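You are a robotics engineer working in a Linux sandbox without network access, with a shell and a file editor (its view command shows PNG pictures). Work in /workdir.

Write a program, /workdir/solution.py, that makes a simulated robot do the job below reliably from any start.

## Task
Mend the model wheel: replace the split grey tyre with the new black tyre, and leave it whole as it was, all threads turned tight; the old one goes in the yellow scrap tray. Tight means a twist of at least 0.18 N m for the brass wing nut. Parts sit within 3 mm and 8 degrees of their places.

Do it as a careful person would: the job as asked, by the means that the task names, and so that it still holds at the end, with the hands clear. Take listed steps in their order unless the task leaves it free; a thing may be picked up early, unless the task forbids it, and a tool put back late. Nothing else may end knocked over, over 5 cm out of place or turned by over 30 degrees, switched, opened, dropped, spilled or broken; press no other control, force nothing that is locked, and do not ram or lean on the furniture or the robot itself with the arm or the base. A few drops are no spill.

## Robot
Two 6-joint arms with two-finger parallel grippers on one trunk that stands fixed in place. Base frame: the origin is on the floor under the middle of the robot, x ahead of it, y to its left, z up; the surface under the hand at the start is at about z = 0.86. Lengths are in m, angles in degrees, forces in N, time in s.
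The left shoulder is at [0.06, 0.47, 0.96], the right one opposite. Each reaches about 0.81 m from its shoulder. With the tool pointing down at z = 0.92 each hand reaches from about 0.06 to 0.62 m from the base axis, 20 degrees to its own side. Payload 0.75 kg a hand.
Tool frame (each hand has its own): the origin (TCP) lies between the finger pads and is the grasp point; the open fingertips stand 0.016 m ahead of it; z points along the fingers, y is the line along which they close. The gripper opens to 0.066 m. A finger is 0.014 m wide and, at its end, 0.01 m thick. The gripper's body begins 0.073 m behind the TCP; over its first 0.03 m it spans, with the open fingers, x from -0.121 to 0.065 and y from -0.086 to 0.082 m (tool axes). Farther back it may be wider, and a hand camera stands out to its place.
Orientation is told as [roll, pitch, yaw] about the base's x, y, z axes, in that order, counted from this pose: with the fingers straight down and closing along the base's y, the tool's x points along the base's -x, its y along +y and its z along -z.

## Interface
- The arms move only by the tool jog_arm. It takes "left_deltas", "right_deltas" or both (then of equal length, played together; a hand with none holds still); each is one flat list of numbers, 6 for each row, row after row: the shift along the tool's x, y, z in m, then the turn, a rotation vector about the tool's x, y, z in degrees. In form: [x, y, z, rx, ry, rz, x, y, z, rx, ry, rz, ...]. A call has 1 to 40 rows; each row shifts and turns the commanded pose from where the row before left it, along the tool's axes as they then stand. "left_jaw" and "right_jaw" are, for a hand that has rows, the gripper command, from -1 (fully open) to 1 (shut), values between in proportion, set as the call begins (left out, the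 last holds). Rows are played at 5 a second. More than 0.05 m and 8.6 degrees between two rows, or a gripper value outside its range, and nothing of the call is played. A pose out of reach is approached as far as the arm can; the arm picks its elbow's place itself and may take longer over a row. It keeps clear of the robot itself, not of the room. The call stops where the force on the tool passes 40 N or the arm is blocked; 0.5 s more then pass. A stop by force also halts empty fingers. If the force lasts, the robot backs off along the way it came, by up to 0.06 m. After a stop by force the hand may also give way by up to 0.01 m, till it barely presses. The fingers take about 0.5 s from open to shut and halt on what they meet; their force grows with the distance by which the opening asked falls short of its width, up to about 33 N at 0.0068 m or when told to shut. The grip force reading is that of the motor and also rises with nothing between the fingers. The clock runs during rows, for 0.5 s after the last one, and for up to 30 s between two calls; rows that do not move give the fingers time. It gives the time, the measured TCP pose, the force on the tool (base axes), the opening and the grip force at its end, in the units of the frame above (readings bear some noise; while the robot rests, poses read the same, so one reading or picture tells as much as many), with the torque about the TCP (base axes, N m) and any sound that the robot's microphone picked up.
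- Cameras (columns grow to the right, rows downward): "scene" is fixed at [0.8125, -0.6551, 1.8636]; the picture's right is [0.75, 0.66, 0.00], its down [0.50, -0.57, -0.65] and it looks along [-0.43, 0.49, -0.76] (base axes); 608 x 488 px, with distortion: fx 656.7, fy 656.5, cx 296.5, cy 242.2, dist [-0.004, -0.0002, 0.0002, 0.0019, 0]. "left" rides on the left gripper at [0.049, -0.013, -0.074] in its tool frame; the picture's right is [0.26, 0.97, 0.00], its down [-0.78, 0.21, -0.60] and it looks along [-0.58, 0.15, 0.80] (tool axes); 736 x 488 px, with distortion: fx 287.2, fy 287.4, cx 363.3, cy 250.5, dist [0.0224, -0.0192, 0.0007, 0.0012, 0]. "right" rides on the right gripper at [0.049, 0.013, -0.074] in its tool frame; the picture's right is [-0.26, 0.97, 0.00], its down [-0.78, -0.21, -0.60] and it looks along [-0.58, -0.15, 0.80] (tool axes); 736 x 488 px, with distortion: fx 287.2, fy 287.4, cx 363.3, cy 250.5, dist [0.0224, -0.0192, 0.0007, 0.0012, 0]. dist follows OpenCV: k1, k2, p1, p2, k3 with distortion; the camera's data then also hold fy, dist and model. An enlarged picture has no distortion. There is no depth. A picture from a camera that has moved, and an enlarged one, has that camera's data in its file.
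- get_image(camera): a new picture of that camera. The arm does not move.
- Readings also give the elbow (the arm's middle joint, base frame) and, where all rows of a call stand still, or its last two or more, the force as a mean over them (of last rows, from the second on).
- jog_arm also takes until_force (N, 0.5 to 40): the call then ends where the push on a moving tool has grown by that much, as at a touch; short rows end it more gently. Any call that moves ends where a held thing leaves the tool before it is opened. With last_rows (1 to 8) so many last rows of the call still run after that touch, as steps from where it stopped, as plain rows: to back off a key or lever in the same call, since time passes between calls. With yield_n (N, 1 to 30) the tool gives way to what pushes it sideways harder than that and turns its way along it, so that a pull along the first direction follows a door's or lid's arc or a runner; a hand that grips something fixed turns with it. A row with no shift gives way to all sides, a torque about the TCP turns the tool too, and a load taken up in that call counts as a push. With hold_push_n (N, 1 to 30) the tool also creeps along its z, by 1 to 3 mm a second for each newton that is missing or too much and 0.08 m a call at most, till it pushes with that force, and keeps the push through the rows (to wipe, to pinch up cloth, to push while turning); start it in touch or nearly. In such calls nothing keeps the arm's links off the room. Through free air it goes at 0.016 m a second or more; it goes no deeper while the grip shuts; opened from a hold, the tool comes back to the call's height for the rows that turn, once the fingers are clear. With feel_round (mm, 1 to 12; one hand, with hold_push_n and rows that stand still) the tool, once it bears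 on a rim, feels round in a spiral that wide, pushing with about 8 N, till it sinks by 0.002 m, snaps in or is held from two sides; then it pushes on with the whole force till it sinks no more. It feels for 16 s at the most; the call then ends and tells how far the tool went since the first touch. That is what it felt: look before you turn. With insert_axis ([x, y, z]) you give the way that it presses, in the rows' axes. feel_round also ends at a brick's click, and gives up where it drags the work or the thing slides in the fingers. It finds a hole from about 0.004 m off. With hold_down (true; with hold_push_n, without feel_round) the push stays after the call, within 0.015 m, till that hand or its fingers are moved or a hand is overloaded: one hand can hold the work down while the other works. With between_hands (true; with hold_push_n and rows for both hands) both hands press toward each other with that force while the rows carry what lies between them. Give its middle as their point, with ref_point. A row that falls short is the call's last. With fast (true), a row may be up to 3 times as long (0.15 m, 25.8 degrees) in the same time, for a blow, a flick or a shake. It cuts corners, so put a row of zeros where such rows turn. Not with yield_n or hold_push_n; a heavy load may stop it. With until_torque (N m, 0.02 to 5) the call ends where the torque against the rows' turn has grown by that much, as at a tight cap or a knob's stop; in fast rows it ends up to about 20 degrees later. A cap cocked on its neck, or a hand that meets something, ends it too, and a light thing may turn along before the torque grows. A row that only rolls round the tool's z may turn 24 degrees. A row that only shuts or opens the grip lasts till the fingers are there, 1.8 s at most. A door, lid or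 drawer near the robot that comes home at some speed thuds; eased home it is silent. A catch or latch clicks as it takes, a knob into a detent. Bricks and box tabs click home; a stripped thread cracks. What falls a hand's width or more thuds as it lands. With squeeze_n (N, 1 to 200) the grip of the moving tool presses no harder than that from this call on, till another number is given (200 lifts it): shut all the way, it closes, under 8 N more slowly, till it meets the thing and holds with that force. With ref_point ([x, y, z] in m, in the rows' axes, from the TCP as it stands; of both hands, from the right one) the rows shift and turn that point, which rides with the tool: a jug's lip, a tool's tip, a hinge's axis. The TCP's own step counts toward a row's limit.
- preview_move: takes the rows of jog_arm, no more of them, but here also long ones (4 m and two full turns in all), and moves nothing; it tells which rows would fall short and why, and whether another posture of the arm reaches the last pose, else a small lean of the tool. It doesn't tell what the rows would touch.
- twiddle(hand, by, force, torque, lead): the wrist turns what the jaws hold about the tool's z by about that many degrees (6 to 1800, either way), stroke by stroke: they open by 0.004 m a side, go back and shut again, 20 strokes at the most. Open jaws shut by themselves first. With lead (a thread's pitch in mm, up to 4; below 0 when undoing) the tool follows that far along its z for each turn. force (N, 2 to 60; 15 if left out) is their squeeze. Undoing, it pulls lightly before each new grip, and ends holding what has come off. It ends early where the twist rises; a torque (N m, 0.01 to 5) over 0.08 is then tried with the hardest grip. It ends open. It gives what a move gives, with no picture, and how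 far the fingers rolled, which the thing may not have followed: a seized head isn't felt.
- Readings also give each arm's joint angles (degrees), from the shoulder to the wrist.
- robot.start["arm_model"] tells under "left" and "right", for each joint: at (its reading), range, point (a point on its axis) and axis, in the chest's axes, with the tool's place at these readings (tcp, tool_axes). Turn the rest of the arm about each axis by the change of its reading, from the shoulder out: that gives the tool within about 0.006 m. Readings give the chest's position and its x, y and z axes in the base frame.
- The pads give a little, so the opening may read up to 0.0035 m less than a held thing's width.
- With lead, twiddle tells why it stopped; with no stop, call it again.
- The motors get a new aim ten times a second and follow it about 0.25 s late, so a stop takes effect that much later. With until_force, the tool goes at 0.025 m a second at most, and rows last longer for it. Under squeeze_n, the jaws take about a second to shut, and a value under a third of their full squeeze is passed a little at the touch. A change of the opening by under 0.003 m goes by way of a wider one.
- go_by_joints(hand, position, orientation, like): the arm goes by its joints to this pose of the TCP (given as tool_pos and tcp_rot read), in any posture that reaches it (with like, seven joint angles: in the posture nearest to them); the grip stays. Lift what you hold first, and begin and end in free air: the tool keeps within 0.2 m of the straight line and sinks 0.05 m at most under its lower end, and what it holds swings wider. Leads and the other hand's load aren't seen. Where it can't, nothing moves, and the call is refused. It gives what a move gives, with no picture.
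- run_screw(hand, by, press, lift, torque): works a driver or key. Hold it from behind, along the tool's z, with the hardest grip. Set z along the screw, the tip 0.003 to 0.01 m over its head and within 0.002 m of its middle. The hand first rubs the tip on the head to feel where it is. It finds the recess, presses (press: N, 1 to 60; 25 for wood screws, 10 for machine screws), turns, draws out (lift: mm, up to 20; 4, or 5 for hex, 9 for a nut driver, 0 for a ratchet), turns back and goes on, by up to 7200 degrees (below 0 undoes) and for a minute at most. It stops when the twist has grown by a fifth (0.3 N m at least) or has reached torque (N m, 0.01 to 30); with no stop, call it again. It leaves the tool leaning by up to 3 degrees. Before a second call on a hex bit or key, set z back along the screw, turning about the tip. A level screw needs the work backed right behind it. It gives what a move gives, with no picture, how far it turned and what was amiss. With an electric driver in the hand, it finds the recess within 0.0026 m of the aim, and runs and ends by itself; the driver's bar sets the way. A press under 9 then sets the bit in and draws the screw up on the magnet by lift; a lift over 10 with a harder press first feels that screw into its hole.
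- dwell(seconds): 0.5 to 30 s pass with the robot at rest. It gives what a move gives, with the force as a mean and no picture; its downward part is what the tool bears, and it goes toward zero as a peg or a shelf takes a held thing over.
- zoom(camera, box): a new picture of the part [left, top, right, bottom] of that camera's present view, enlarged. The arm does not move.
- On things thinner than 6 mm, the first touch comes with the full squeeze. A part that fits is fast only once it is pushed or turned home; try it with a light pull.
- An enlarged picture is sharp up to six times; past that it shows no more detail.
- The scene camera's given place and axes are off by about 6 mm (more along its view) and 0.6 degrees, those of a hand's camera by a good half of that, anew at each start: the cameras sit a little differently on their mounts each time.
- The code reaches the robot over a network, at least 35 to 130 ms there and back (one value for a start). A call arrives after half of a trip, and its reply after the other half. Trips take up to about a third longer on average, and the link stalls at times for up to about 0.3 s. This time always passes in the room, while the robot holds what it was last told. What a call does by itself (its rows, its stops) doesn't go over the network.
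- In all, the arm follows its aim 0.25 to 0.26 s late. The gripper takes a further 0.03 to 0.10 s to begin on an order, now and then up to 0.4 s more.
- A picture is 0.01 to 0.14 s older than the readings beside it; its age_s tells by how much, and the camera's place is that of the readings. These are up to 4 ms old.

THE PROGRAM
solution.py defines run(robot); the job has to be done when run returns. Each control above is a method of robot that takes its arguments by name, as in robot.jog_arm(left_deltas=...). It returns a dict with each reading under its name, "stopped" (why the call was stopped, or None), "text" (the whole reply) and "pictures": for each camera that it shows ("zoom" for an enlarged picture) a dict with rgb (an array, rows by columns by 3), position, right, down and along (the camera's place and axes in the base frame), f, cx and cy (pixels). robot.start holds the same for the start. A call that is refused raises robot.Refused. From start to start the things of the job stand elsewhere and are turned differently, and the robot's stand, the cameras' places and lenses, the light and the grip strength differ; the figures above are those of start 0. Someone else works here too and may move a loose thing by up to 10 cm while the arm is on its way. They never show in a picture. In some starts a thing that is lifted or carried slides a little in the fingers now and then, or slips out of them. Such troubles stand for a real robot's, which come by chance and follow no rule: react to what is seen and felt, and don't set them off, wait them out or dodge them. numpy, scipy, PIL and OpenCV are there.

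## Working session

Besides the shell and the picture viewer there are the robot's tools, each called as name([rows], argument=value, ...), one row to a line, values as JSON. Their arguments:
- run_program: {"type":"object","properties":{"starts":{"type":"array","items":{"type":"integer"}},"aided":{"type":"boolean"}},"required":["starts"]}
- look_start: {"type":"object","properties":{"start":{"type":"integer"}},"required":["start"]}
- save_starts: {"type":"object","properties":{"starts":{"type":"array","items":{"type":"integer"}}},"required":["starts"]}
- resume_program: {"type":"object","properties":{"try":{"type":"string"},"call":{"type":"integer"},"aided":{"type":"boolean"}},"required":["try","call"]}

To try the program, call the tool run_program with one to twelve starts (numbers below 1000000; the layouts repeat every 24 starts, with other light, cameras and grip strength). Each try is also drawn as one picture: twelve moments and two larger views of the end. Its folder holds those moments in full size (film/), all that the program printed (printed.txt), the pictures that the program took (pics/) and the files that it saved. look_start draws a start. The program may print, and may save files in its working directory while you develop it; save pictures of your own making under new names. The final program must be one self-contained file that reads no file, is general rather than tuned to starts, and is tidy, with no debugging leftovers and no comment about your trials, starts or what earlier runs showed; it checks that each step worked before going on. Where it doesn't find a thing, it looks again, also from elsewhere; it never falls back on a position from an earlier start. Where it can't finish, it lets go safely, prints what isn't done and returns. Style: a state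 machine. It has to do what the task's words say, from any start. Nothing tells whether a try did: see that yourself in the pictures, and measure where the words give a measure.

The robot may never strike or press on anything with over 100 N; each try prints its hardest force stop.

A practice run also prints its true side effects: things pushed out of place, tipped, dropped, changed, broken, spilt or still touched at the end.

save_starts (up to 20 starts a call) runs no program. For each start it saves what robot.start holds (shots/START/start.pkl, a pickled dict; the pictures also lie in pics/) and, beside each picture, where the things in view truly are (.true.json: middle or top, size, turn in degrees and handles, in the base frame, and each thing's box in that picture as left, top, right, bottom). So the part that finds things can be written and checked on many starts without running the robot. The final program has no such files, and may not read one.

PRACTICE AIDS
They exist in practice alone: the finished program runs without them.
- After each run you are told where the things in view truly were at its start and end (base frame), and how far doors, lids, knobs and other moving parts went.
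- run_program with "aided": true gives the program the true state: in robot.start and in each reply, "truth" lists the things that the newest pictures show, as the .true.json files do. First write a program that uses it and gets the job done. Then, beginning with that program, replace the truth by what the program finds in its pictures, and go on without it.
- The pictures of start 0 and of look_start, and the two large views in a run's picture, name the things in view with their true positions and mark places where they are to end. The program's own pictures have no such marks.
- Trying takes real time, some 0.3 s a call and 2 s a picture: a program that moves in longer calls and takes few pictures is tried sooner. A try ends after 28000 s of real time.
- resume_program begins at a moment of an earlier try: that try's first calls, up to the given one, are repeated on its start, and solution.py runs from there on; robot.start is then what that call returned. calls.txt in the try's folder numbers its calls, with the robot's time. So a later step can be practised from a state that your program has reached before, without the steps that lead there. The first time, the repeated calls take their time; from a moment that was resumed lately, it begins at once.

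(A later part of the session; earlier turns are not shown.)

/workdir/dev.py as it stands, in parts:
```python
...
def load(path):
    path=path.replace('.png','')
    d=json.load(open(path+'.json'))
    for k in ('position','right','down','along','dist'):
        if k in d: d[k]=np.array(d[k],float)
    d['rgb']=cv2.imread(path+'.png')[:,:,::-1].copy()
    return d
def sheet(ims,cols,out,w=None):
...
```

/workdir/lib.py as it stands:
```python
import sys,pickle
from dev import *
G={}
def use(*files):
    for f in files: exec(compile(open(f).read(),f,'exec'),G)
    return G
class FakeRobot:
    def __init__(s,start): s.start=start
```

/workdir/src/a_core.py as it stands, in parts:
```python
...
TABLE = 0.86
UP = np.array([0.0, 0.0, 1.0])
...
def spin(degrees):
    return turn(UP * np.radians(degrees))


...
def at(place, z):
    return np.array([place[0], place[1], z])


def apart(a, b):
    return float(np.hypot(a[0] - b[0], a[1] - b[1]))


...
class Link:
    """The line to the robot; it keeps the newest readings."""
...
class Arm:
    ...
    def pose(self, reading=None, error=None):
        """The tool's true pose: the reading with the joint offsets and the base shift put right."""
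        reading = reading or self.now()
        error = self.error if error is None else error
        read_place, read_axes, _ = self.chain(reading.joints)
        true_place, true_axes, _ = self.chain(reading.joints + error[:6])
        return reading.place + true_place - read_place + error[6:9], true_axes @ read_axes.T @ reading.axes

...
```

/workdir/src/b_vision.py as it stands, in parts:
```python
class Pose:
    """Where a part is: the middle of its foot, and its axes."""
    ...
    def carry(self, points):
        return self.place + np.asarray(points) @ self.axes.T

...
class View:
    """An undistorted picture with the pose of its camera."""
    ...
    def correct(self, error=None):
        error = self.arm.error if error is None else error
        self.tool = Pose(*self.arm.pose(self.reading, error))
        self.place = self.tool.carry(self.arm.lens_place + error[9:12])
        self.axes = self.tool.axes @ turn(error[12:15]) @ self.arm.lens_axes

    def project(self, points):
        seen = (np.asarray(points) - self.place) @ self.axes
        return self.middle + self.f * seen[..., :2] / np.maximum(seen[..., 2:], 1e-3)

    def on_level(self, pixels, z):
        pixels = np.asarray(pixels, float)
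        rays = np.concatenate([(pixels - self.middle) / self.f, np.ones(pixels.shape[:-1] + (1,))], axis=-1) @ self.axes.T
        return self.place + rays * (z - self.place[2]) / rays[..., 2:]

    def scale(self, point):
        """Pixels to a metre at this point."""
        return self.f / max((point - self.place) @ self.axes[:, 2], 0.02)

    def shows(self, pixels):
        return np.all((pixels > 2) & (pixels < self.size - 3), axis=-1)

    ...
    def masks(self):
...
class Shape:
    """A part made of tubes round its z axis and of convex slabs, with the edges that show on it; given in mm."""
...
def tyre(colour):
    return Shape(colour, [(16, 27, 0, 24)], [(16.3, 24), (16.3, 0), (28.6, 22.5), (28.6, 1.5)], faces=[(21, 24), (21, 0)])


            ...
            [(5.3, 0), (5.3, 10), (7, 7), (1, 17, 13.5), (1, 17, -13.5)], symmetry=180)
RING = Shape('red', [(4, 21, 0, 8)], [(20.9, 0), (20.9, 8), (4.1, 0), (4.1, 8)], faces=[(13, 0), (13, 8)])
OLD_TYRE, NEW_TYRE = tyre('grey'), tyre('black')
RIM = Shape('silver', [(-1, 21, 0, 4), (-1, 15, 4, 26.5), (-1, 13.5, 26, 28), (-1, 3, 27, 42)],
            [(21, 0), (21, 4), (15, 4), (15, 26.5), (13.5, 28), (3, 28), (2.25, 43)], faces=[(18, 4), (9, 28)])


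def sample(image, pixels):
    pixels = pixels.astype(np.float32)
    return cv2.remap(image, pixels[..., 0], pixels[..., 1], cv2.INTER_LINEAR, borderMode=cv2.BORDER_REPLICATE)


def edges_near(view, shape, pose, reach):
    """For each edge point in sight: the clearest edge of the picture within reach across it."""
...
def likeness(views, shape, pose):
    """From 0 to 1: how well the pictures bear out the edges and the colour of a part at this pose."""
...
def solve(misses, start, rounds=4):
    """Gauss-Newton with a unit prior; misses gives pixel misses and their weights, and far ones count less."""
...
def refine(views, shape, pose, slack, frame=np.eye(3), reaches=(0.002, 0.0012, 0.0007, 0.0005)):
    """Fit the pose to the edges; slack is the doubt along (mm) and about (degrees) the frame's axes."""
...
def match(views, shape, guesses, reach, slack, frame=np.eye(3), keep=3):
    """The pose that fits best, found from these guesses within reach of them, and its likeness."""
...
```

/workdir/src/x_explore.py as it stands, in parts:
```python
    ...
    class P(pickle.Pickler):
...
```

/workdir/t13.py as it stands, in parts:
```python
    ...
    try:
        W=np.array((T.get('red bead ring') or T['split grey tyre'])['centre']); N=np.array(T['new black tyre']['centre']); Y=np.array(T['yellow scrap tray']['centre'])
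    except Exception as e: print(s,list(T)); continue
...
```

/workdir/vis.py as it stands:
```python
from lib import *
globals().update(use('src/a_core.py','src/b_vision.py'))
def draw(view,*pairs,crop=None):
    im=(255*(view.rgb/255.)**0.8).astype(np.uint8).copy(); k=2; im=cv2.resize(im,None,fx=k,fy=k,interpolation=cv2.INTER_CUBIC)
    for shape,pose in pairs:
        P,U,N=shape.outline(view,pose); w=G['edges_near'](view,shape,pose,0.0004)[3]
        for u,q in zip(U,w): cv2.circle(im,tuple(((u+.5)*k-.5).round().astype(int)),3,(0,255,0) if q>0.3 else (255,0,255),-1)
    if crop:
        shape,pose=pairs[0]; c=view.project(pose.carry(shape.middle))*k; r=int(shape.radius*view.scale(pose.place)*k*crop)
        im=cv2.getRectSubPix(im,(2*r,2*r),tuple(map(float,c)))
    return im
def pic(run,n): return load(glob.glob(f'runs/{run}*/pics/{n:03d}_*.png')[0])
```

View /workdir/tmp/a.png

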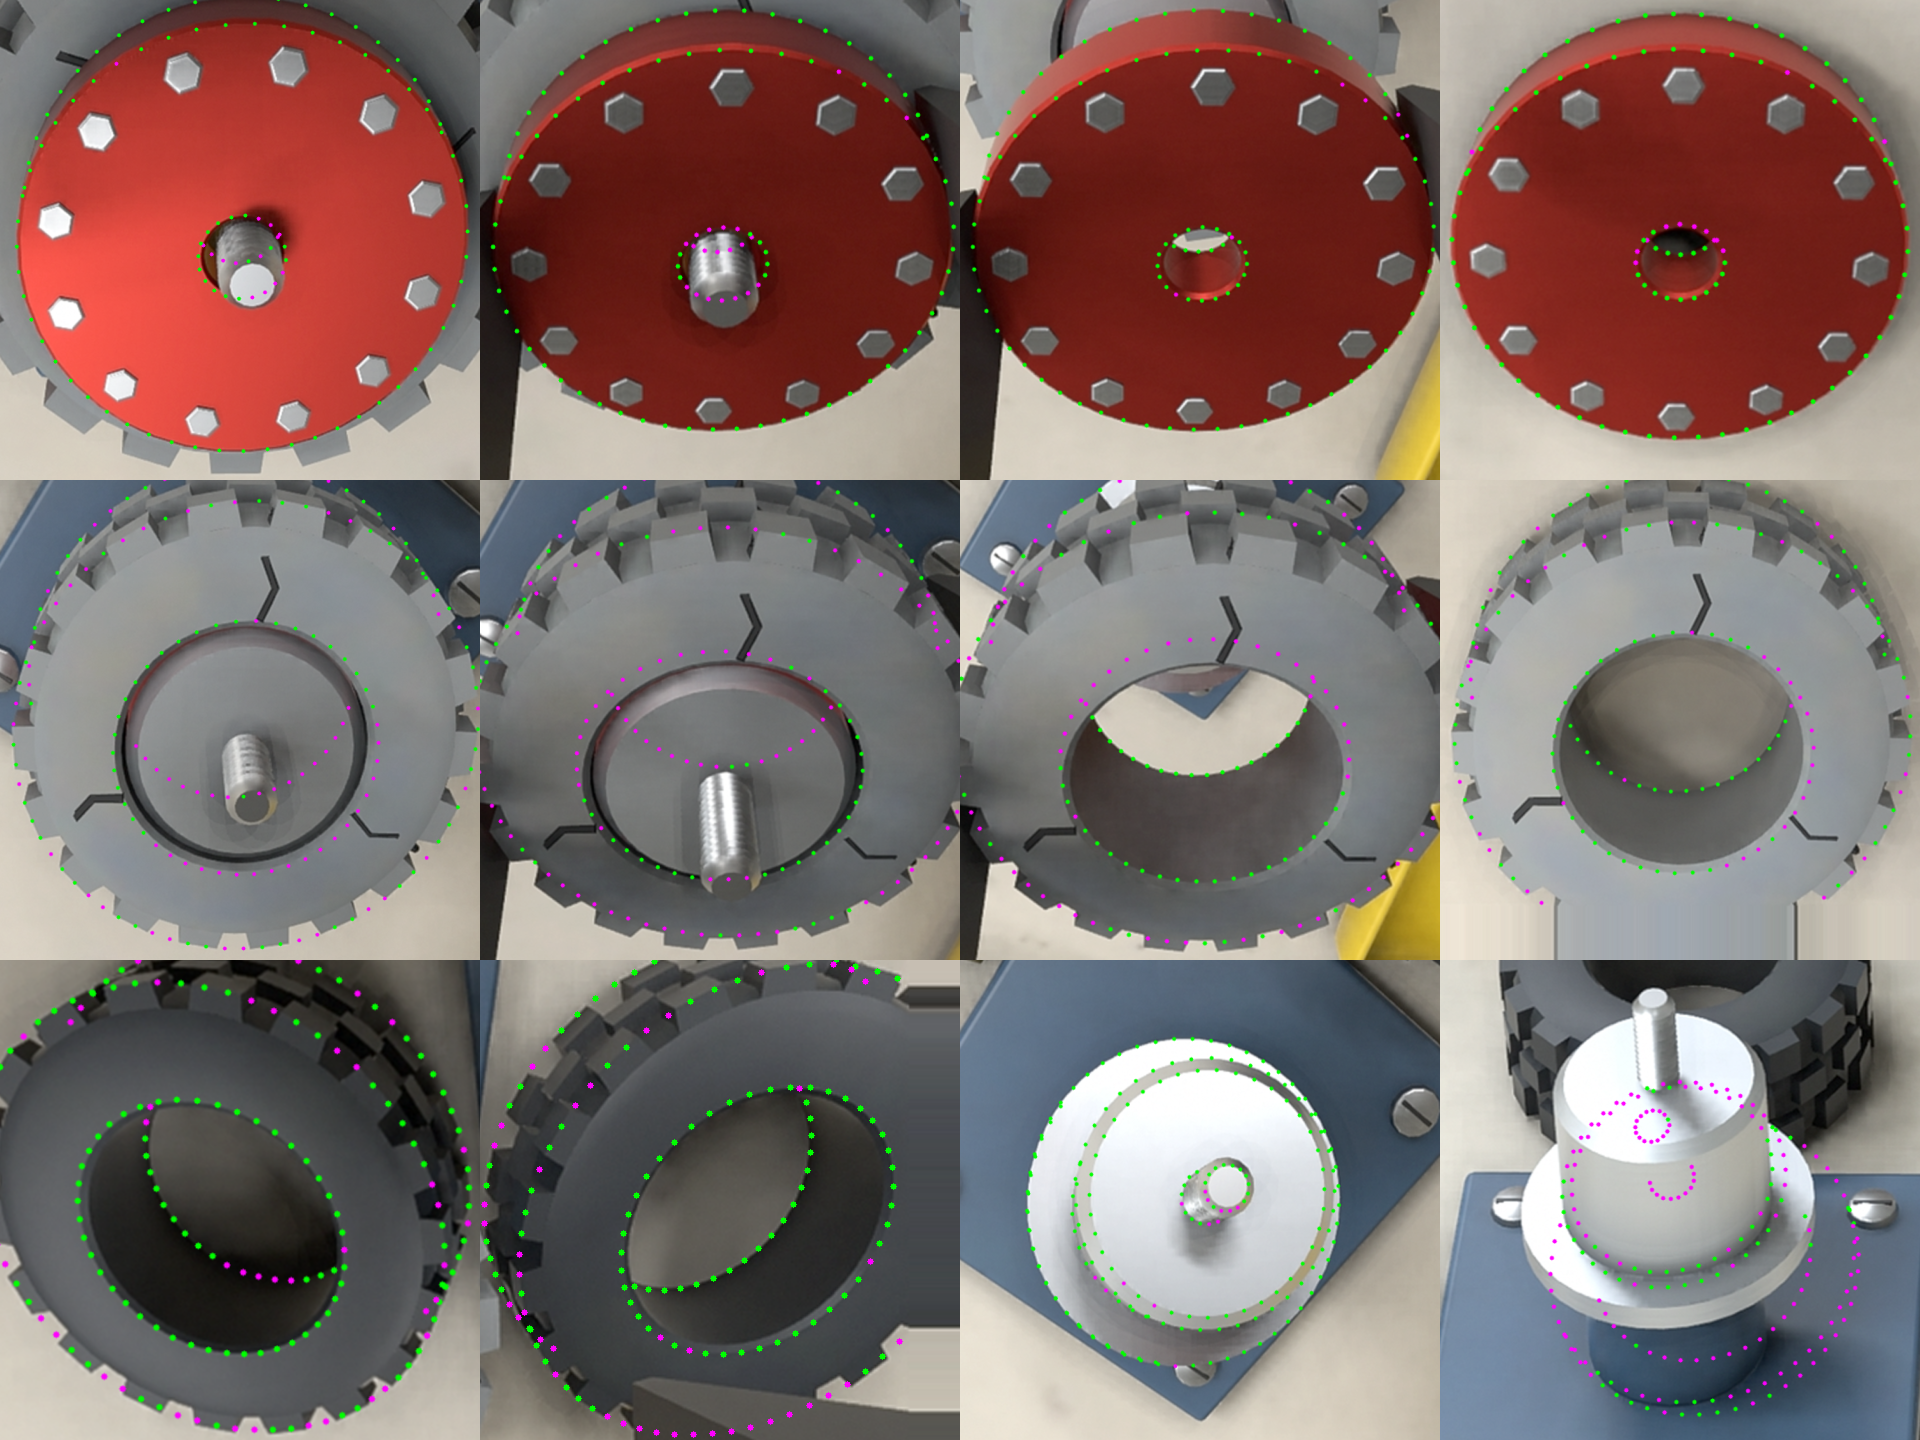

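```bash
cd /workdir; cat > t15.py <<'E'
from vis import *
def mk(q,c): return Shape(c,[(q[0],27,q[1],24-q[1])],[(q[0],24-q[1]),(q[0],q[1]),(q[2],24-q[3]),(q[2],q[3])],faces=[(21,24),(21,0)])
L=[('017',264,'grey',.894,(375,250)),('017',276,'grey',.894,(365,240)),('017',283,'grey',.94,(385,250)),('017',294,'grey',.86,(375,340)),('020',17,'black',.86,(120,225)),('020',12,'black',.86,(640,170))]
V=[View(pic(r,n)) for r,n,*_ in L]
def fit(q,P=None):
    out=[]
    for i,(v,(run,n,c,z,px)) in enumerate(zip(V,L)):
        S=mk(q,c)
        if P is None:
            cc=v.on_level(px,z+.024); p=match([v],S,[Pose(at(cc,z+dz)) for dz in(-.006,-.003,0,.003,.006)],0.012,[3,3,8,10,10,.1],keep=4)[0]
        else: p=refine([v],S,P[i],[3,3,8,10,10,.1],reaches=(.0012,.0007,.0005))
        out.append((p,likeness([v],S,p)))
    return [o[0] for o in out],np.mean([o[1] for o in out])
best=[]
for r in(15,15.25,15.5,15.75,16):
  for z in(0,1,2):
    for zt in(2,3,4):
        q=[r,z,28.9,zt]; P,m=fit(q); best.append((round(m,3),q))
best.sort(reverse=True); print(best[:8])
q=np.array(best[0][1],float); P,m=fit(q)
for it in range(3):
    for i in (0,1,3):
        sc=[]
        for d in(-1,0,1):
            qq=q.copy(); qq[i]+=d*[.1,.3,0,.3][i]; sc.append((fit(qq,P)[1],list(qq)))
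        q=np.array(max(sc)[1]); P,m=fit(q,P)
    print(q,m)
print([(p.place,round(p.tilt,1)) for p in P])
sheet([draw(v,(mk(q,l[2]),p),crop=1.1) for v,p,l in zip(V,P,L)],3,'tmp/a.png',w=560)
E
python3 t15.py| sed 's/np.float64//g'
```

```text
[((0.493), [15.25, 1, 28.9, 2]), ((0.475), [15, 0, 28.9, 2]), ((0.474), [15.5, 1, 28.9, 2]), ((0.465), [15.25, 0, 28.9, 2]), ((0.462), [15, 1, 28.9, 2]), ((0.46), [15.25, 1, 28.9, 3]), ((0.46), [15, 0, 28.9, 3]), ((0.455), [15, 1, 28.9, 3])]
[15.25  1.3  28.9   1.7 ] 0.5075840962472578
[15.35  1.   28.9   1.4 ] 0.5235244356573218
[15.35  1.   28.9   1.4 ] 0.5464640784893917
[(array([ 0.4048, -0.0683,  0.8913]), (3.3)), (array([ 0.4019, -0.0657,  0.8915]), (3.0)), (array([ 0.3983, -0.0646,  0.9387]), (4.2)), (array([ 0.4153, -0.303 ,  0.8594]), (3.4)), (array([ 0.3445, -0.0833,  0.8556]), (3.6)), (array([ 0.3323, -0.0759,  0.8553]), (3.5))]
```

View /workdir/tmp/a.png

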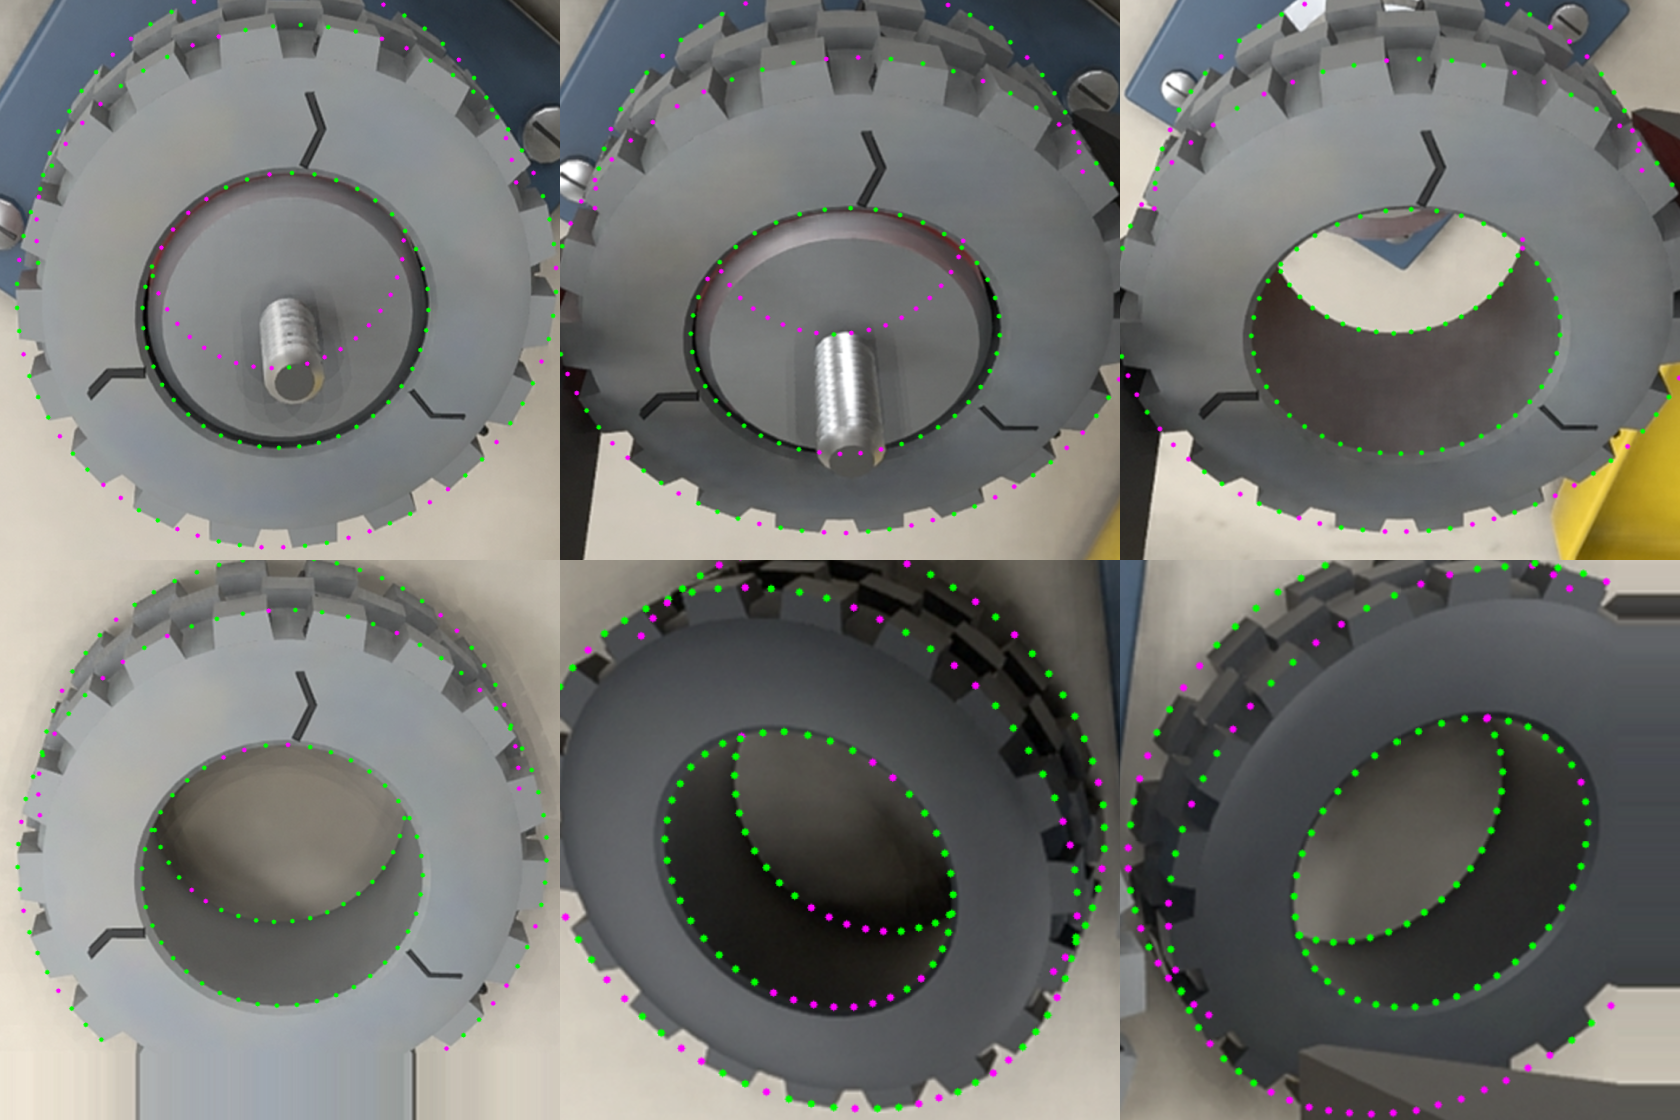

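```bash
cd /workdir; cat t10.py; ls runs/010_start0 runs/010_start0/pics | head -40; tail -12 runs/010_start0/solution.py | cut -c1-250; cat runs/024_start4/printed.txt | tail -8 | cut -c1-200
```

```text
from lib import *
globals().update(use('src/a_core.py','src/x_explore.py'))
D=[];ims=[]
for s in [0,5,10,17]:
    h,W,st,log=pickle.load(open(f'runs/010_start{s}/log.pkl','rb'))
    st=pickle.load(open(f'shots/{s}/start.pkl','rb')); link=Link(FakeRobot(st)); a=Arm(link,h,st); V=[]
    for e in log[:4]:
        link.reply=e['r']; V.append(View(e['pic'],a))
    obs=[]
    for v in V:
        if sys.argv[1]=='cam':
            v.reading.place=v.reading.place+v.reading.axes@v.on_tool[0]; v.reading.axes=v.reading.axes@v.on_tool[1]@a.lens_axes.T; v.reading.place=v.reading.place-v.reading.axes@a.lens_place
        v.on_tool=a.lens_place,a.lens_axes
    for v in V: v.correct(); obs.append((v,*match(v,W))); calibrate(a,obs)
    a.error[11]=0; V[0].correct(); U=find_tips(V); D.append((a,obs,U))
    im=np.max([v.rgb for v in V],0).copy()
    for u in U: cv2.circle(im,tuple(u.round().astype(int)),3,(0,255,0),1)
    ims.append(im)
def res(X):
    o=[]
    for i,(a,obs,U) in enumerate(D):
        x=X[1+15*i:16+15*i]
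        for v,P,Q in obs: v.correct(x*PRIOR); o.append((v.project(P)-Q).ravel()/0.7)
        o.append((v.project(v.tool_place+tip_corners(v.reading.gap,X[0]/1000)@v.tool_axes.T)-U).ravel()/0.5); o.append(x)
    return np.concatenate(o)
r=least_squares(res,np.r_[8,np.concatenate([d[0].error/PRIOR for d in D])],method='lm')
print(r.x[0],np.sqrt(np.mean(r.fun**2)))
for i,(a,obs,U) in enumerate(D):
    e=r.x[1+15*i:16+15*i]*PRIOR; v=obs[0][0]; v.correct(e); print(np.degrees(e[:6]).round(2),(e[6:12]*1000).round(1),np.degrees(e[12:]).round(2),(v.project(v.tool_place+tip_corners(v.reading.gap,r.x[0]/1000)@v.tool_axes.T)-U).ravel())
sheet(ims,2,'tmp/a.png',w=600)
runs/010_start0:
calls.txt
film
film.png
log.pkl
pics
printed.txt
solution.py

runs/010_start0/pics:
000_left.json
000_left.png
000_right.json
000_right.png
000_scene.json
000_scene.png
006_zoom.json
006_zoom.png
010_zoom.json
010_zoom.png
014_zoom.json
014_zoom.png
017_zoom.json
017_zoom.png
022_zoom.json
022_zoom.png
025_zoom.json
025_zoom.png
028_zoom.json
028_zoom.png
032_zoom.json
032_zoom.png
        r=robot.jog_arm(**{h+'_deltas':rows_between(*pose(r,h),p1,R1)+[0.0]*12},**kw)
    def shot(tag,box):
        z=robot.zoom(camera=h,box=box)
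        log.append({'tag':tag,'r':{k:v for k,v in r.items() if k not in('pictures','truth','text')},'pic':z['pictures']['zoom']})
    go(np.array([W[0]-0.03,W[1]-0.03*s,1.01]),down(0))
    box=[215,75,515,275]
    for yaw in [0,90,180,-90]:
        go(np.array([W[0],W[1],0.972]),down(s*yaw)); go(np.array([W[0],W[1],0.972]),down(s*yaw)); shot(yaw,box)
    go(np.array([W[0]-0.04,W[1]-0.10*s,0.972]),down(0))
    for jaw in [-1,-0.2,0.6,1]:
        go(pose(r,h)[0],down(0),**{h+'_jaw':jaw}); r=robot.dwell(seconds=0.6); shot(('jaw',jaw),[215,130,515,330])
    pickle.dump((h,W,{k:v for k,v in robot.start.items() if k!='pictures'},log),open('log.pkl','wb'))
4.8 Tz=0.15 gap=12.1 [('nut', 29.0, 0), ('rim', -66.0, 0)] 
1.8 Tz=0.2 gap=12.1  
-0.7 Tz=0.21 gap=12.2 [('nut', 27.0, 0), ('rim', -67.0, 0)] 
-3.6 Tz=0.2 gap=12.5  
-6.7 Tz=0.18 gap=12.5 [('nut', 26.0, 0), ('rim', -67.0, 0)] 
-9.6 Tz=0.26 gap=12.5  
-12.3 Tz=0.26 gap=12.5 [('nut', 22.0, 0), ('rim', -68.0, 0)] 
-15.4 Tz=0.34 gap=12.5  
```

```bash
cd /workdir; python3 - <<'E'
s=open('src/b_vision.py').read()
s=s.replace("return Shape(colour, [(16, 27, 0, 24)], [(16.3, 24), (16.3, 0), (28.6, 22.5), (28.6, 1.5)], faces=[(21, 24), (21, 0)])",
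"""circles = [(15.4, 23), (15.4, 1), (16.3, 23.8), (16.3, 0.2), (28.9, 22.6), (28.9, 1.4)]
    return Shape(colour, [(15.4, 27, 1, 23), (16.3, 26, 0, 24)], circles, faces=[(21, 24), (21, 0)])""")
s=s.replace('''def sample(image''','''PLATE = [[(x, y, z) for x, y in ((35, 35), (-35, 35), (-35, -35), (35, -35))] for z in (0, 6)]
WHEEL = Shape('red', [(-1, 29, 34, 58), (-1, 21, 57, 66), (3.5, 7, 65, 76)],
              [(20.9, 58), (20.9, 66), (6.9, 76), (3.7, 76)] + [(3.5, 6.5, x, y) for x in (-27, 27) for y in (-27, 27)],
              [PLATE], [(13, 66)], symmetry=90)


def sample(image''').replace("faces=[(18, 4), (9, 28)])\n\n\nPLATE","faces=[(18, 4), (9, 28)])\nPLATE")
s+='''

def tip_corners(view):
    return view.tool.carry([[0.0083, side * view.reading.gap / 2, 0.016] for side in (-1, 1)])


def find_tips(views):
    """The pixels of the fingertips' corners, from pictures of one box with different backgrounds."""
    view = views[0]
    light = np.max([v.colour.max(axis=2) for v in views], axis=0)
    dark = cv2.morphologyEx((light < 0.62).astype(np.uint8), cv2.MORPH_OPEN, np.ones((2, 2), np.uint8))
    labels = cv2.connectedComponents(dark, connectivity=4)[1]
    found = []
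    for side, corner in zip((-1, 1), tip_corners(view)):
        shifts = np.array([[0, 0, 0], [1, 0, 0], [0, -side, 0], [-2, 2 * side, -14]]) / 1000
        pixel, ahead, inward, body = view.project(corner + shifts @ view.tool.axes.T)
        way = sum((end - pixel) / np.linalg.norm(end - pixel) for end in (ahead, inward))
        u, v = np.clip(body, 0, view.size - 1).astype(int)
        spots = np.argwhere((labels == labels[v, u]) & (dark > 0))[:, ::-1]
        spots = spots[np.linalg.norm(spots - pixel, axis=1) < 0.016 * view.scale(corner)]
        if not len(spots):
            return None
        found.append(spots[np.argsort(spots @ way)[-3:]].mean(axis=0))
    return np.array(found)


def adjust(arm, views, hits, pose, tips=None):
    """Find the arm's errors, and the yaw of the part at this pose, from the part's edges in several pictures."""
    doubt = np.r_[np.radians([1.5, 1.5, 1.5, 3, 3, 2]), 0.012, 0.012, 0.003, [0.004] * 3, np.radians([0.4] * 3), 10.0]

    def misses(x):
        now, miss, weight = Pose(pose.place, spin(x[15] * doubt[15]) @ pose.axes), [], []
        for view, (points, pixels, normals, worth) in zip(views, hits):
            view.correct(x[:15] * doubt[:15])
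            miss.append(((view.project(now.carry(points)) - pixels) * normals).sum(axis=1))
            weight.append(0.5 * worth)
        if tips is not None:
            miss.append((views[0].project(tip_corners(views[0])) - tips).ravel() / 5)
            weight.append(np.full(4, 100.0))
        return np.concatenate(miss), np.concatenate(weight)

    x = solve(misses, np.r_[arm.error, 0] / doubt, 5) * doubt
    arm.error = x[:15]
    for view in views:
        view.correct()
    return Pose(pose.place, spin(x[15]) @ pose.axes)
'''
open('src/b_vision.py','w').write(s)
E
cat > t16.py <<'E'
from vis import *
import time
D=[]
for s in [0,5,10,17]:
    h,W,st,log=pickle.load(open(f'runs/010_start{s}/log.pkl','rb'))
    st=pickle.load(open(f'shots/{s}/start.pkl','rb')); link=Link(FakeRobot(st)); a=Arm(link,h,st); V=[];H=[]; t=time.time()
    ring=Pose(at(W,.918))
    for e in log[:4]:
        link.reply=e['r']; v=View(e['pic'],a); V.append(v)
        p,m=match([v],RING,[Pose(ring.place+UP*dz) for dz in(-.012,-.008,-.004,0,.004,.008,.012)],0.03,[4,4,8,5,5,.1]); p=refine([v],RING,p,[4,4,8,5,5,.1])
        H.append(edges_near(v,RING,p,.0005)); adjust(a,V,H,ring); print(round(m,2),end=' ')
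    tips=find_tips(V); adjust(a,V,H,ring,tips)
    print(np.degrees(a.error[:6]).round(2),(a.error[6:12]*1000).round(1),np.degrees(a.error[12:]).round(2))
    sc=[(np.mean([edges_near(v,WHEEL,Pose(at(W,.86),spin(y)),.002)[3].mean() for v in V]),y) for y in range(-45,45,3)]; print(max(sc),np.median([x[0] for x in sc]))
    p=Pose(at(W,.86),spin(max(sc)[1]))
    for r in(.002,.001,.0005): p=adjust(a,V,[edges_near(v,WHEEL,p,r) for v in V],p,tips)
    print('   ',np.degrees(a.error[:6]).round(2),(a.error[6:12]*1000).round(1),np.degrees(a.error[12:]).round(2),p.yaw,likeness(V,WHEEL,p),(V[0].project(tip_corners(V[0]))-tips).ravel().round(1),time.time()-t)
    D.append((a,V,p,tips))
def mk(q):
    P=[[(x*q[0],y*q[0],z) for x,y in((1,1),(-1,1),(-1,-1),(1,-1))] for z in(0,q[1])]
    return Shape('red',[(-1,29,34,58),(-1,21,57,66),(3.5,7,65,76)],[(q[6],58),(q[6],q[7]),(6.9,q[5]),(3.7,q[5])]+[(q[2],q[3],x*q[4],y*q[4]) for x in(-1,1) for y in(-1,1)],[P],[(13,66)])
q=np.array([35,6,3.5,6.5,27,76,20.9,66.])
for it in range(6):
    for i in range(len(q)):
        sc=[]
        for d in(-2,-1,0,1,2):
            qq=q.copy(); qq[i]+=d*(.25 if it<3 else .1); S=mk(qq); sc.append((np.mean([likeness(V,S,p) for a,V,p,t in D]),list(qq)))
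        q=np.array(max(sc)[1])
    S=mk(q); D=[(a,V,adjust(a,V,[edges_near(v,S,p,.0007) for v in V],p,t),t) for a,V,p,t in D]; print(q,max(sc)[0])
for a,V,p,t in D: print('   ',np.degrees(a.error[:6]).round(2),(a.error[6:12]*1000).round(1),np.degrees(a.error[12:]).round(2),p.yaw)
sheet([draw(v,(S,p)) for a,V,p,t in D for v in V[:1]],2,'tmp/a.png',w=900)
E
python3 t16.py| sed 's/np.float64//g'
```

```text
0.59 0.63 0.59 0.57 [-0.56 -0.1   0.4   1.37  0.49  2.22] [ 3.8 -0.3  0.6  0.5 -4.2  5.8] [-0.42 -0.4   0.17]
((0.7663702377407271), 0) 0.6179347508351386
    [-0.68  0.24 -0.05  0.66  0.6   2.87] [-0.1  1.7  1.6  0.2 -3.8  5.5] [-0.25 -0.13  0.24] -1.7091653408804828 0.6178340928769028 [-0.2  0.2 -1.1  0.5] 2.529365062713623
0.54 0.56 0.62 0.61 [ 0.27 -0.28  0.34 -1.55 -1.    1.8 ] [-3.9 -4.1 -0.3  3.2 -1.8  1.8] [-0.02  0.11 -0.37]
((0.806079190581722), 0) 0.597568401226789
    [ 0.28 -0.14  0.05 -1.51 -0.86  2.54] [-4.1 -3.5 -0.5  3.2 -1.5  1.7] [ 0.1   0.12 -0.32] 1.9783640936607598 0.6642080701567306 [-0.2  0.1 -0.5  0. ] 2.6242780685424805
0.58 0.58 0.64 0.66 [ 1.71 -0.16  0.41 -5.09 -2.19 -0.87] [-8.  -6.3  0.9  0.  -0.9 -2.9] [ 0.04  0.32 -0.05]
((0.795974453651483), 0) 0.59871472972191
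    [ 1.52  0.12 -0.35 -5.27 -2.3  -1.83] [-11.9  -5.6  -0.2   0.2  -0.8  -3.2] [ 0.09  0.33 -0.03] -0.5514981253557437 0.6221408961401436 [ 0.3  0.5 -0.8  0.2] 2.6104228496551514
0.59 0.6 0.57 0.58 [ 0.04  0.03  0.03 -0.82  0.85  1.09] [ 2.  -0.3  0.  -2.6  2.4  4.9] [-0.36 -0.14 -0.29]
((0.8060755807604446), -3) 0.6100279573250023
    [ 0.03 -0.35  0.98 -1.01  0.85  0.98] [ 3.8  3.2  1.9 -3.1  3.   4.9] [-0.13  0.12 -0.2 ] -2.9501331283237464 0.6440527439807896 [-0.7 -0.  -0.9  0.1] 2.6287877559661865
[35.5   5.5   3.5   6.75 27.   76.   20.9  65.75] 0.6507128532334354
[35.5   5.5   3.5   7.25 27.   76.   20.9  65.75] 0.6792266329425587
[35.75  5.    3.5   7.25 27.   76.   20.9  65.75] 0.6935107729109523
[35.75  5.1   3.5   7.15 27.   76.   20.9  65.65] 0.7037938554179015
[35.75  5.    3.5   7.05 27.   76.   20.9  65.65] 0.7084709464392633
[35.75  5.    3.5   7.05 27.   76.   20.9  65.55] 0.7086155524679401
    [-0.6  -0.12  0.62  0.23  0.13  3.22] [ 0.   3.4  2.1 -0.3 -3.5  5.5] [-0.12  0.1   0.3 ] -1.830868388842964
    [ 0.13 -0.35  0.5  -1.58 -1.15  3.49] [-4.9 -5.  -0.4  3.4 -1.5  1.8] [ 0.1   0.   -0.32] 3.1264206419019205
    [ 1.52  0.27 -1.17 -5.33 -1.88 -2.15] [-12.7  -5.1  -3.3   0.2  -0.5  -3.2] [0.2  0.3  0.01] -0.4145575696633601
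    [ 0.19 -0.47  1.22 -1.25  0.8   0.52] [ 4.6  3.5  1.7 -3.3  3.3  4.9] [ 0.04  0.23 -0.14] -1.8942512458607605
```

View /workdir/tmp/a.png

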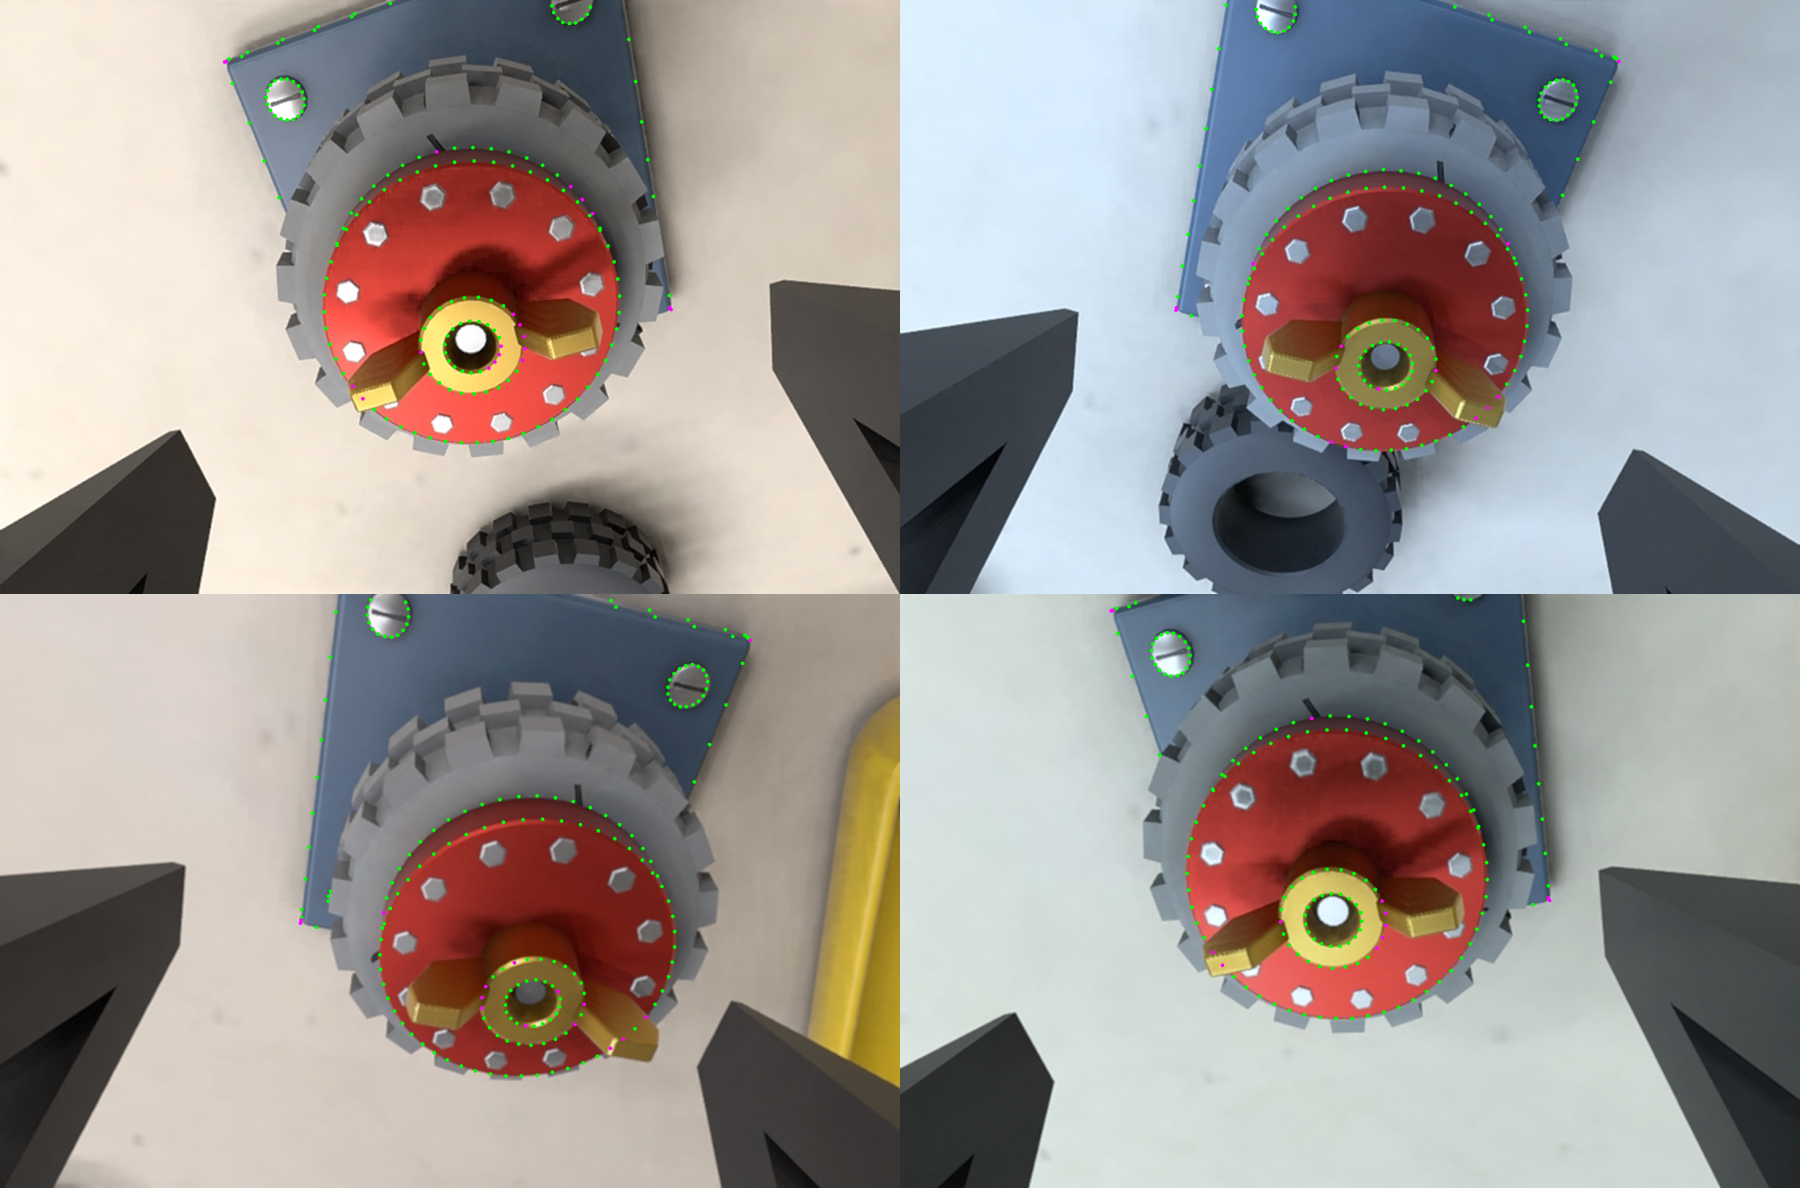

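```bash
cd /workdir; python3 - <<'E'
s=open('src/b_vision.py').read()
i=s.index("PLATE = "); j=s.index("def sample(")
s=s[:i]+'''WHEEL = Shape('red', [(-1, 29, 34, 58), (-1, 21, 57, 66), (3.5, 7, 65, 76)],
              [(20.9, 58.2), (20.9, 65.7), (6.9, 76), (3.7, 76)] + [(3.5, 7, x, y) for x in (-27, 27) for y in (-27, 27)],
              faces=[(13, 66)], symmetry=90)


'''+s[j:]
s=s.replace("[(20.9, 0), (20.9, 8), (4.1, 0), (4.1, 8)]","[(20.9, 0.2), (20.9, 7.7), (3.8, 0.2), (3.8, 7.8)]").replace("RING = Shape('red', [(4, 21, 0, 8)]","RING = Shape('red', [(3.7, 21, 0, 8)]")
i=s.index("def adjust(")
s=s[:i]+'''def adjust(arm, views, hits, pose, tips=None):
    """Find the arm's errors from the edges, in several pictures, of a part at this pose."""
    doubt = np.r_[np.radians([1.0, 1.0, 1.0, 3, 3, 2.5]), 0.012, 0.012, 0.003, [0.004] * 3, np.radians([0.4] * 3)]

    def misses(x):
        miss, weight = [], []
        for view, (points, pixels, normals, worth) in zip(views, hits):
            view.correct(x * doubt)
            miss.append(((view.project(pose.carry(points)) - pixels) * normals).sum(axis=1))
            weight.append(0.5 * worth)
        if tips is not None:
            miss.append((views[0].project(tip_corners(views[0])) - tips).ravel() / 5)
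            weight.append(np.full(4, 100.0))
        return np.concatenate(miss), np.concatenate(weight)

    arm.error = solve(misses, arm.error / doubt, 5) * doubt
    for view in views:
        view.correct()


class Chart:
    """The table round a place, seen from straight above."""
    CELL = 0.002

    def __init__(self, centre, reach):
        self.corner = np.asarray(centre[:2]) - reach
        steps = np.arange(int(2 * reach / self.CELL)) * self.CELL
        self.places = self.corner + np.stack(np.meshgrid(steps, steps, indexing='ij'), axis=-1)

    def painted(self, view, colour, z):
        pixels = view.project(np.dstack([self.places, np.full(self.places.shape[:2], z)]))
        return sample(view.masks[colour].astype(np.float32), pixels) * view.shows(pixels)

    def disc(self, radius):
        count = int(radius / self.CELL)
        inside = np.hypot(*np.mgrid[-count:count + 1, -count:count + 1]) <= radius / self.CELL
        return inside.astype(np.float32)

    def patches(self, view, colour, z, radius, count=4):
        """The likeliest places of a patch of this colour and size, with their marks."""
        painted = self.painted(view, colour, z)
        inner, outer = self.disc(radius), self.disc(1.3 * radius + 0.01)
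        within, about = (cv2.filter2D(painted, -1, disc, borderType=cv2.BORDER_CONSTANT) for disc in (inner, outer))
        marks = within / inner.sum() - 1.5 * (about - within) / (outer.sum() - inner.sum())
        found = []
        for _ in range(count):
            cell = np.unravel_index(marks.argmax(), marks.shape)
            found.append((at(self.places[cell], z), float(marks[cell])))
            marks[np.linalg.norm(self.places - self.places[cell], axis=-1) < radius + 0.01] = -1
        return found

    def survey(self, views, ignore=None):
        """Note how much bare table lies round each cell; ignore is the middle and radius of a part."""
        bare = np.max([self.painted(view, 'table', TABLE) for view in views], axis=0) > 0.5
        if ignore:
            bare |= np.linalg.norm(self.places - ignore[0][:2], axis=-1) < ignore[1]
        bare = cv2.morphologyEx(bare.astype(np.uint8), cv2.MORPH_CLOSE, np.ones((3, 3), np.uint8))
        self.room = cv2.distanceTransform(np.pad(bare, 1), cv2.DIST_L2, 5)[1:-1, 1:-1] * self.CELL
        return self

    def room_at(self, places):
        cells = np.clip((np.asarray(places)[..., :2] - self.corner) / self.CELL, 0, len(self.room) - 1).astype(int)
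        return self.room[cells[..., 0], cells[..., 1]]
'''
open('src/b_vision.py','w').write(s)
E
cat > t17.py <<'E'
from vis import *
ims=[]
for s in range(24):
    st=pickle.load(open(f'shots/{s}/start.pkl','rb')); v=View(st['pictures']['scene'])
    D=json.load(open(f'shots/{s}/pics/000_scene.true.json')); T={t['name']:np.array(t['centre']) for t in (D if isinstance(D,list) else D['things']) if 'centre' in t}
    C=Chart([0.45,0],0.4); o=[]
    W=C.patches(v,'red',.924,.021); C=Chart(W[0][0],.34); off=W[0][0]-T['red bead ring']
    Y=C.patches(v,'yellow',.874,.066); N=C.patches(v,'black',.876,.031)
    f=lambda L,t:' '.join(f"{m:.2f}@{apart(p-off,t)*1000:.0f}" for p,m in L[:3])
    print(s,(off[:2]*1000).round(),'W',f(W,T['red bead ring']),'| Y',f(Y,T['yellow scrap tray']),'| N',f(N,T['new black tyre']))
    C.survey([v]); ims.append((C.room/0.06*200+50*(C.room>0)).clip(0,255).astype(np.uint8)[::-1,::-1])
sheet(ims,8,'tmp/a.png',w=240)
E
python3 t17.py
```

```text
0 [  6. -14.] W 0.72@0 0.00@148 0.00@186 | Y 0.72@3 0.02@180 0.02@190 | N 0.89@4 0.59@306 0.52@379
1 [16. 12.] W 0.76@0 0.00@254 0.00@134 | Y 0.73@5 0.02@191 0.02@188 | N 0.81@3 0.27@104 0.25@388
2 [2. 2.] W 0.76@0 0.00@242 0.00@372 | Y 0.75@3 0.03@378 0.02@404 | N 0.61@8 0.34@352 0.30@253
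3 [ 0. -4.] W 0.77@0 0.00@246 0.00@272 | Y 0.72@4 0.02@255 0.02@180 | N 0.61@9 0.31@182 0.27@351
4 [4. 4.] W 0.74@0 0.00@236 0.00@134 | Y 0.70@6 0.03@208 0.03@218 | N 0.35@52 0.26@383 0.20@396
5 [ 2. -2.] W 0.71@0 0.00@138 0.00@256 | Y 0.76@6 0.02@279 0.02@313 | N 0.78@2 0.61@310 0.48@149
6 [0. 4.] W 0.70@0 0.00@262 0.00@242 | Y 0.75@4 0.01@158 0.00@384 | N 0.92@1 0.43@312 0.27@416
7 [-4.  8.] W 0.74@0 0.00@268 0.00@190 | Y 0.75@3 0.02@184 0.02@210 | N 0.47@6 0.29@377 0.29@113
8 [ 0. -2.] W 0.74@0 0.00@132 0.00@250 | Y 0.63@8 0.03@256 0.03@180 | N 0.34@65 0.20@384 0.20@405
9 [-2.  4.] W 0.71@0 0.00@256 0.00@388 | Y 0.69@5 0.02@176 0.02@163 | N 0.92@3 0.62@496 0.50@309
10 [10.  4.] W 0.78@0 0.00@252 0.00@134 | Y 0.81@7 0.01@188 0.01@210 | N 0.84@5 0.35@179 0.23@310
11 [ 2. -2.] W 0.73@0 0.00@130 0.00@322 | Y 0.66@4 0.03@173 0.03@173 | N 0.79@6 0.32@151 0.20@435
12 [0. 2.] W 0.72@0 0.00@250 0.00@129 | Y 0.71@3 0.02@188 0.02@189 | N 0.72@4 0.54@389 0.37@459
13 [ 0. -2.] W 0.72@0 0.00@252 0.00@130 | Y 0.75@4 0.02@223 0.02@213 | N 0.69@4 0.29@96 0.20@416
14 [10.  6.] W 0.80@0 0.00@270 0.00@336 | Y 0.71@7 0.02@261 0.02@189 | N 0.59@7 0.52@429 0.46@197
15 [10. -6.] W 0.72@0 0.00@256 0.00@264 | Y 0.71@3 0.03@426 0.03@357 | N 0.75@5 0.42@209 0.31@321
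16 [2. 6.] W 0.76@0 0.00@256 0.00@144 | Y 0.77@6 0.02@440 0.01@358 | N 0.82@4 0.35@113 0.28@342
17 [  6. -10.] W 0.72@0 0.00@48 0.00@246 | Y 0.71@6 0.03@260 0.03@184 | N 0.64@260 0.39@63 0.39@403
18 [-4.  0.] W 0.73@0 0.00@264 0.00@118 | Y 0.71@5 0.02@176 0.02@176 | N 0.83@5 0.32@121 0.27@392
19 [ 8. -0.] W 0.78@0 0.00@248 0.00@376 | Y 0.62@7 0.03@205 0.03@176 | N 0.81@5 0.37@141 0.34@538
20 [-10.  14.] W 0.79@0 0.00@262 0.00@62 | Y 0.75@1 0.03@382 0.03@313 | N 0.70@7 0.48@350 0.30@384
21 [-6. -0.] W 0.75@0 0.00@256 0.00@424 | Y 0.76@5 0.03@364 0.01@222 | N 0.62@3 0.29@296 0.27@267
22 [14. -2.] W 0.74@0 0.00@238 0.00@116 | Y 0.75@1 0.02@263 0.02@188 | N 0.83@4 0.64@210 0.41@450
23 [ 0. -8.] W 0.71@0 0.00@250 0.00@250 | Y 0.74@4 0.02@188 0.02@173 | N 0.85@1 0.53@449 0.30@548
```

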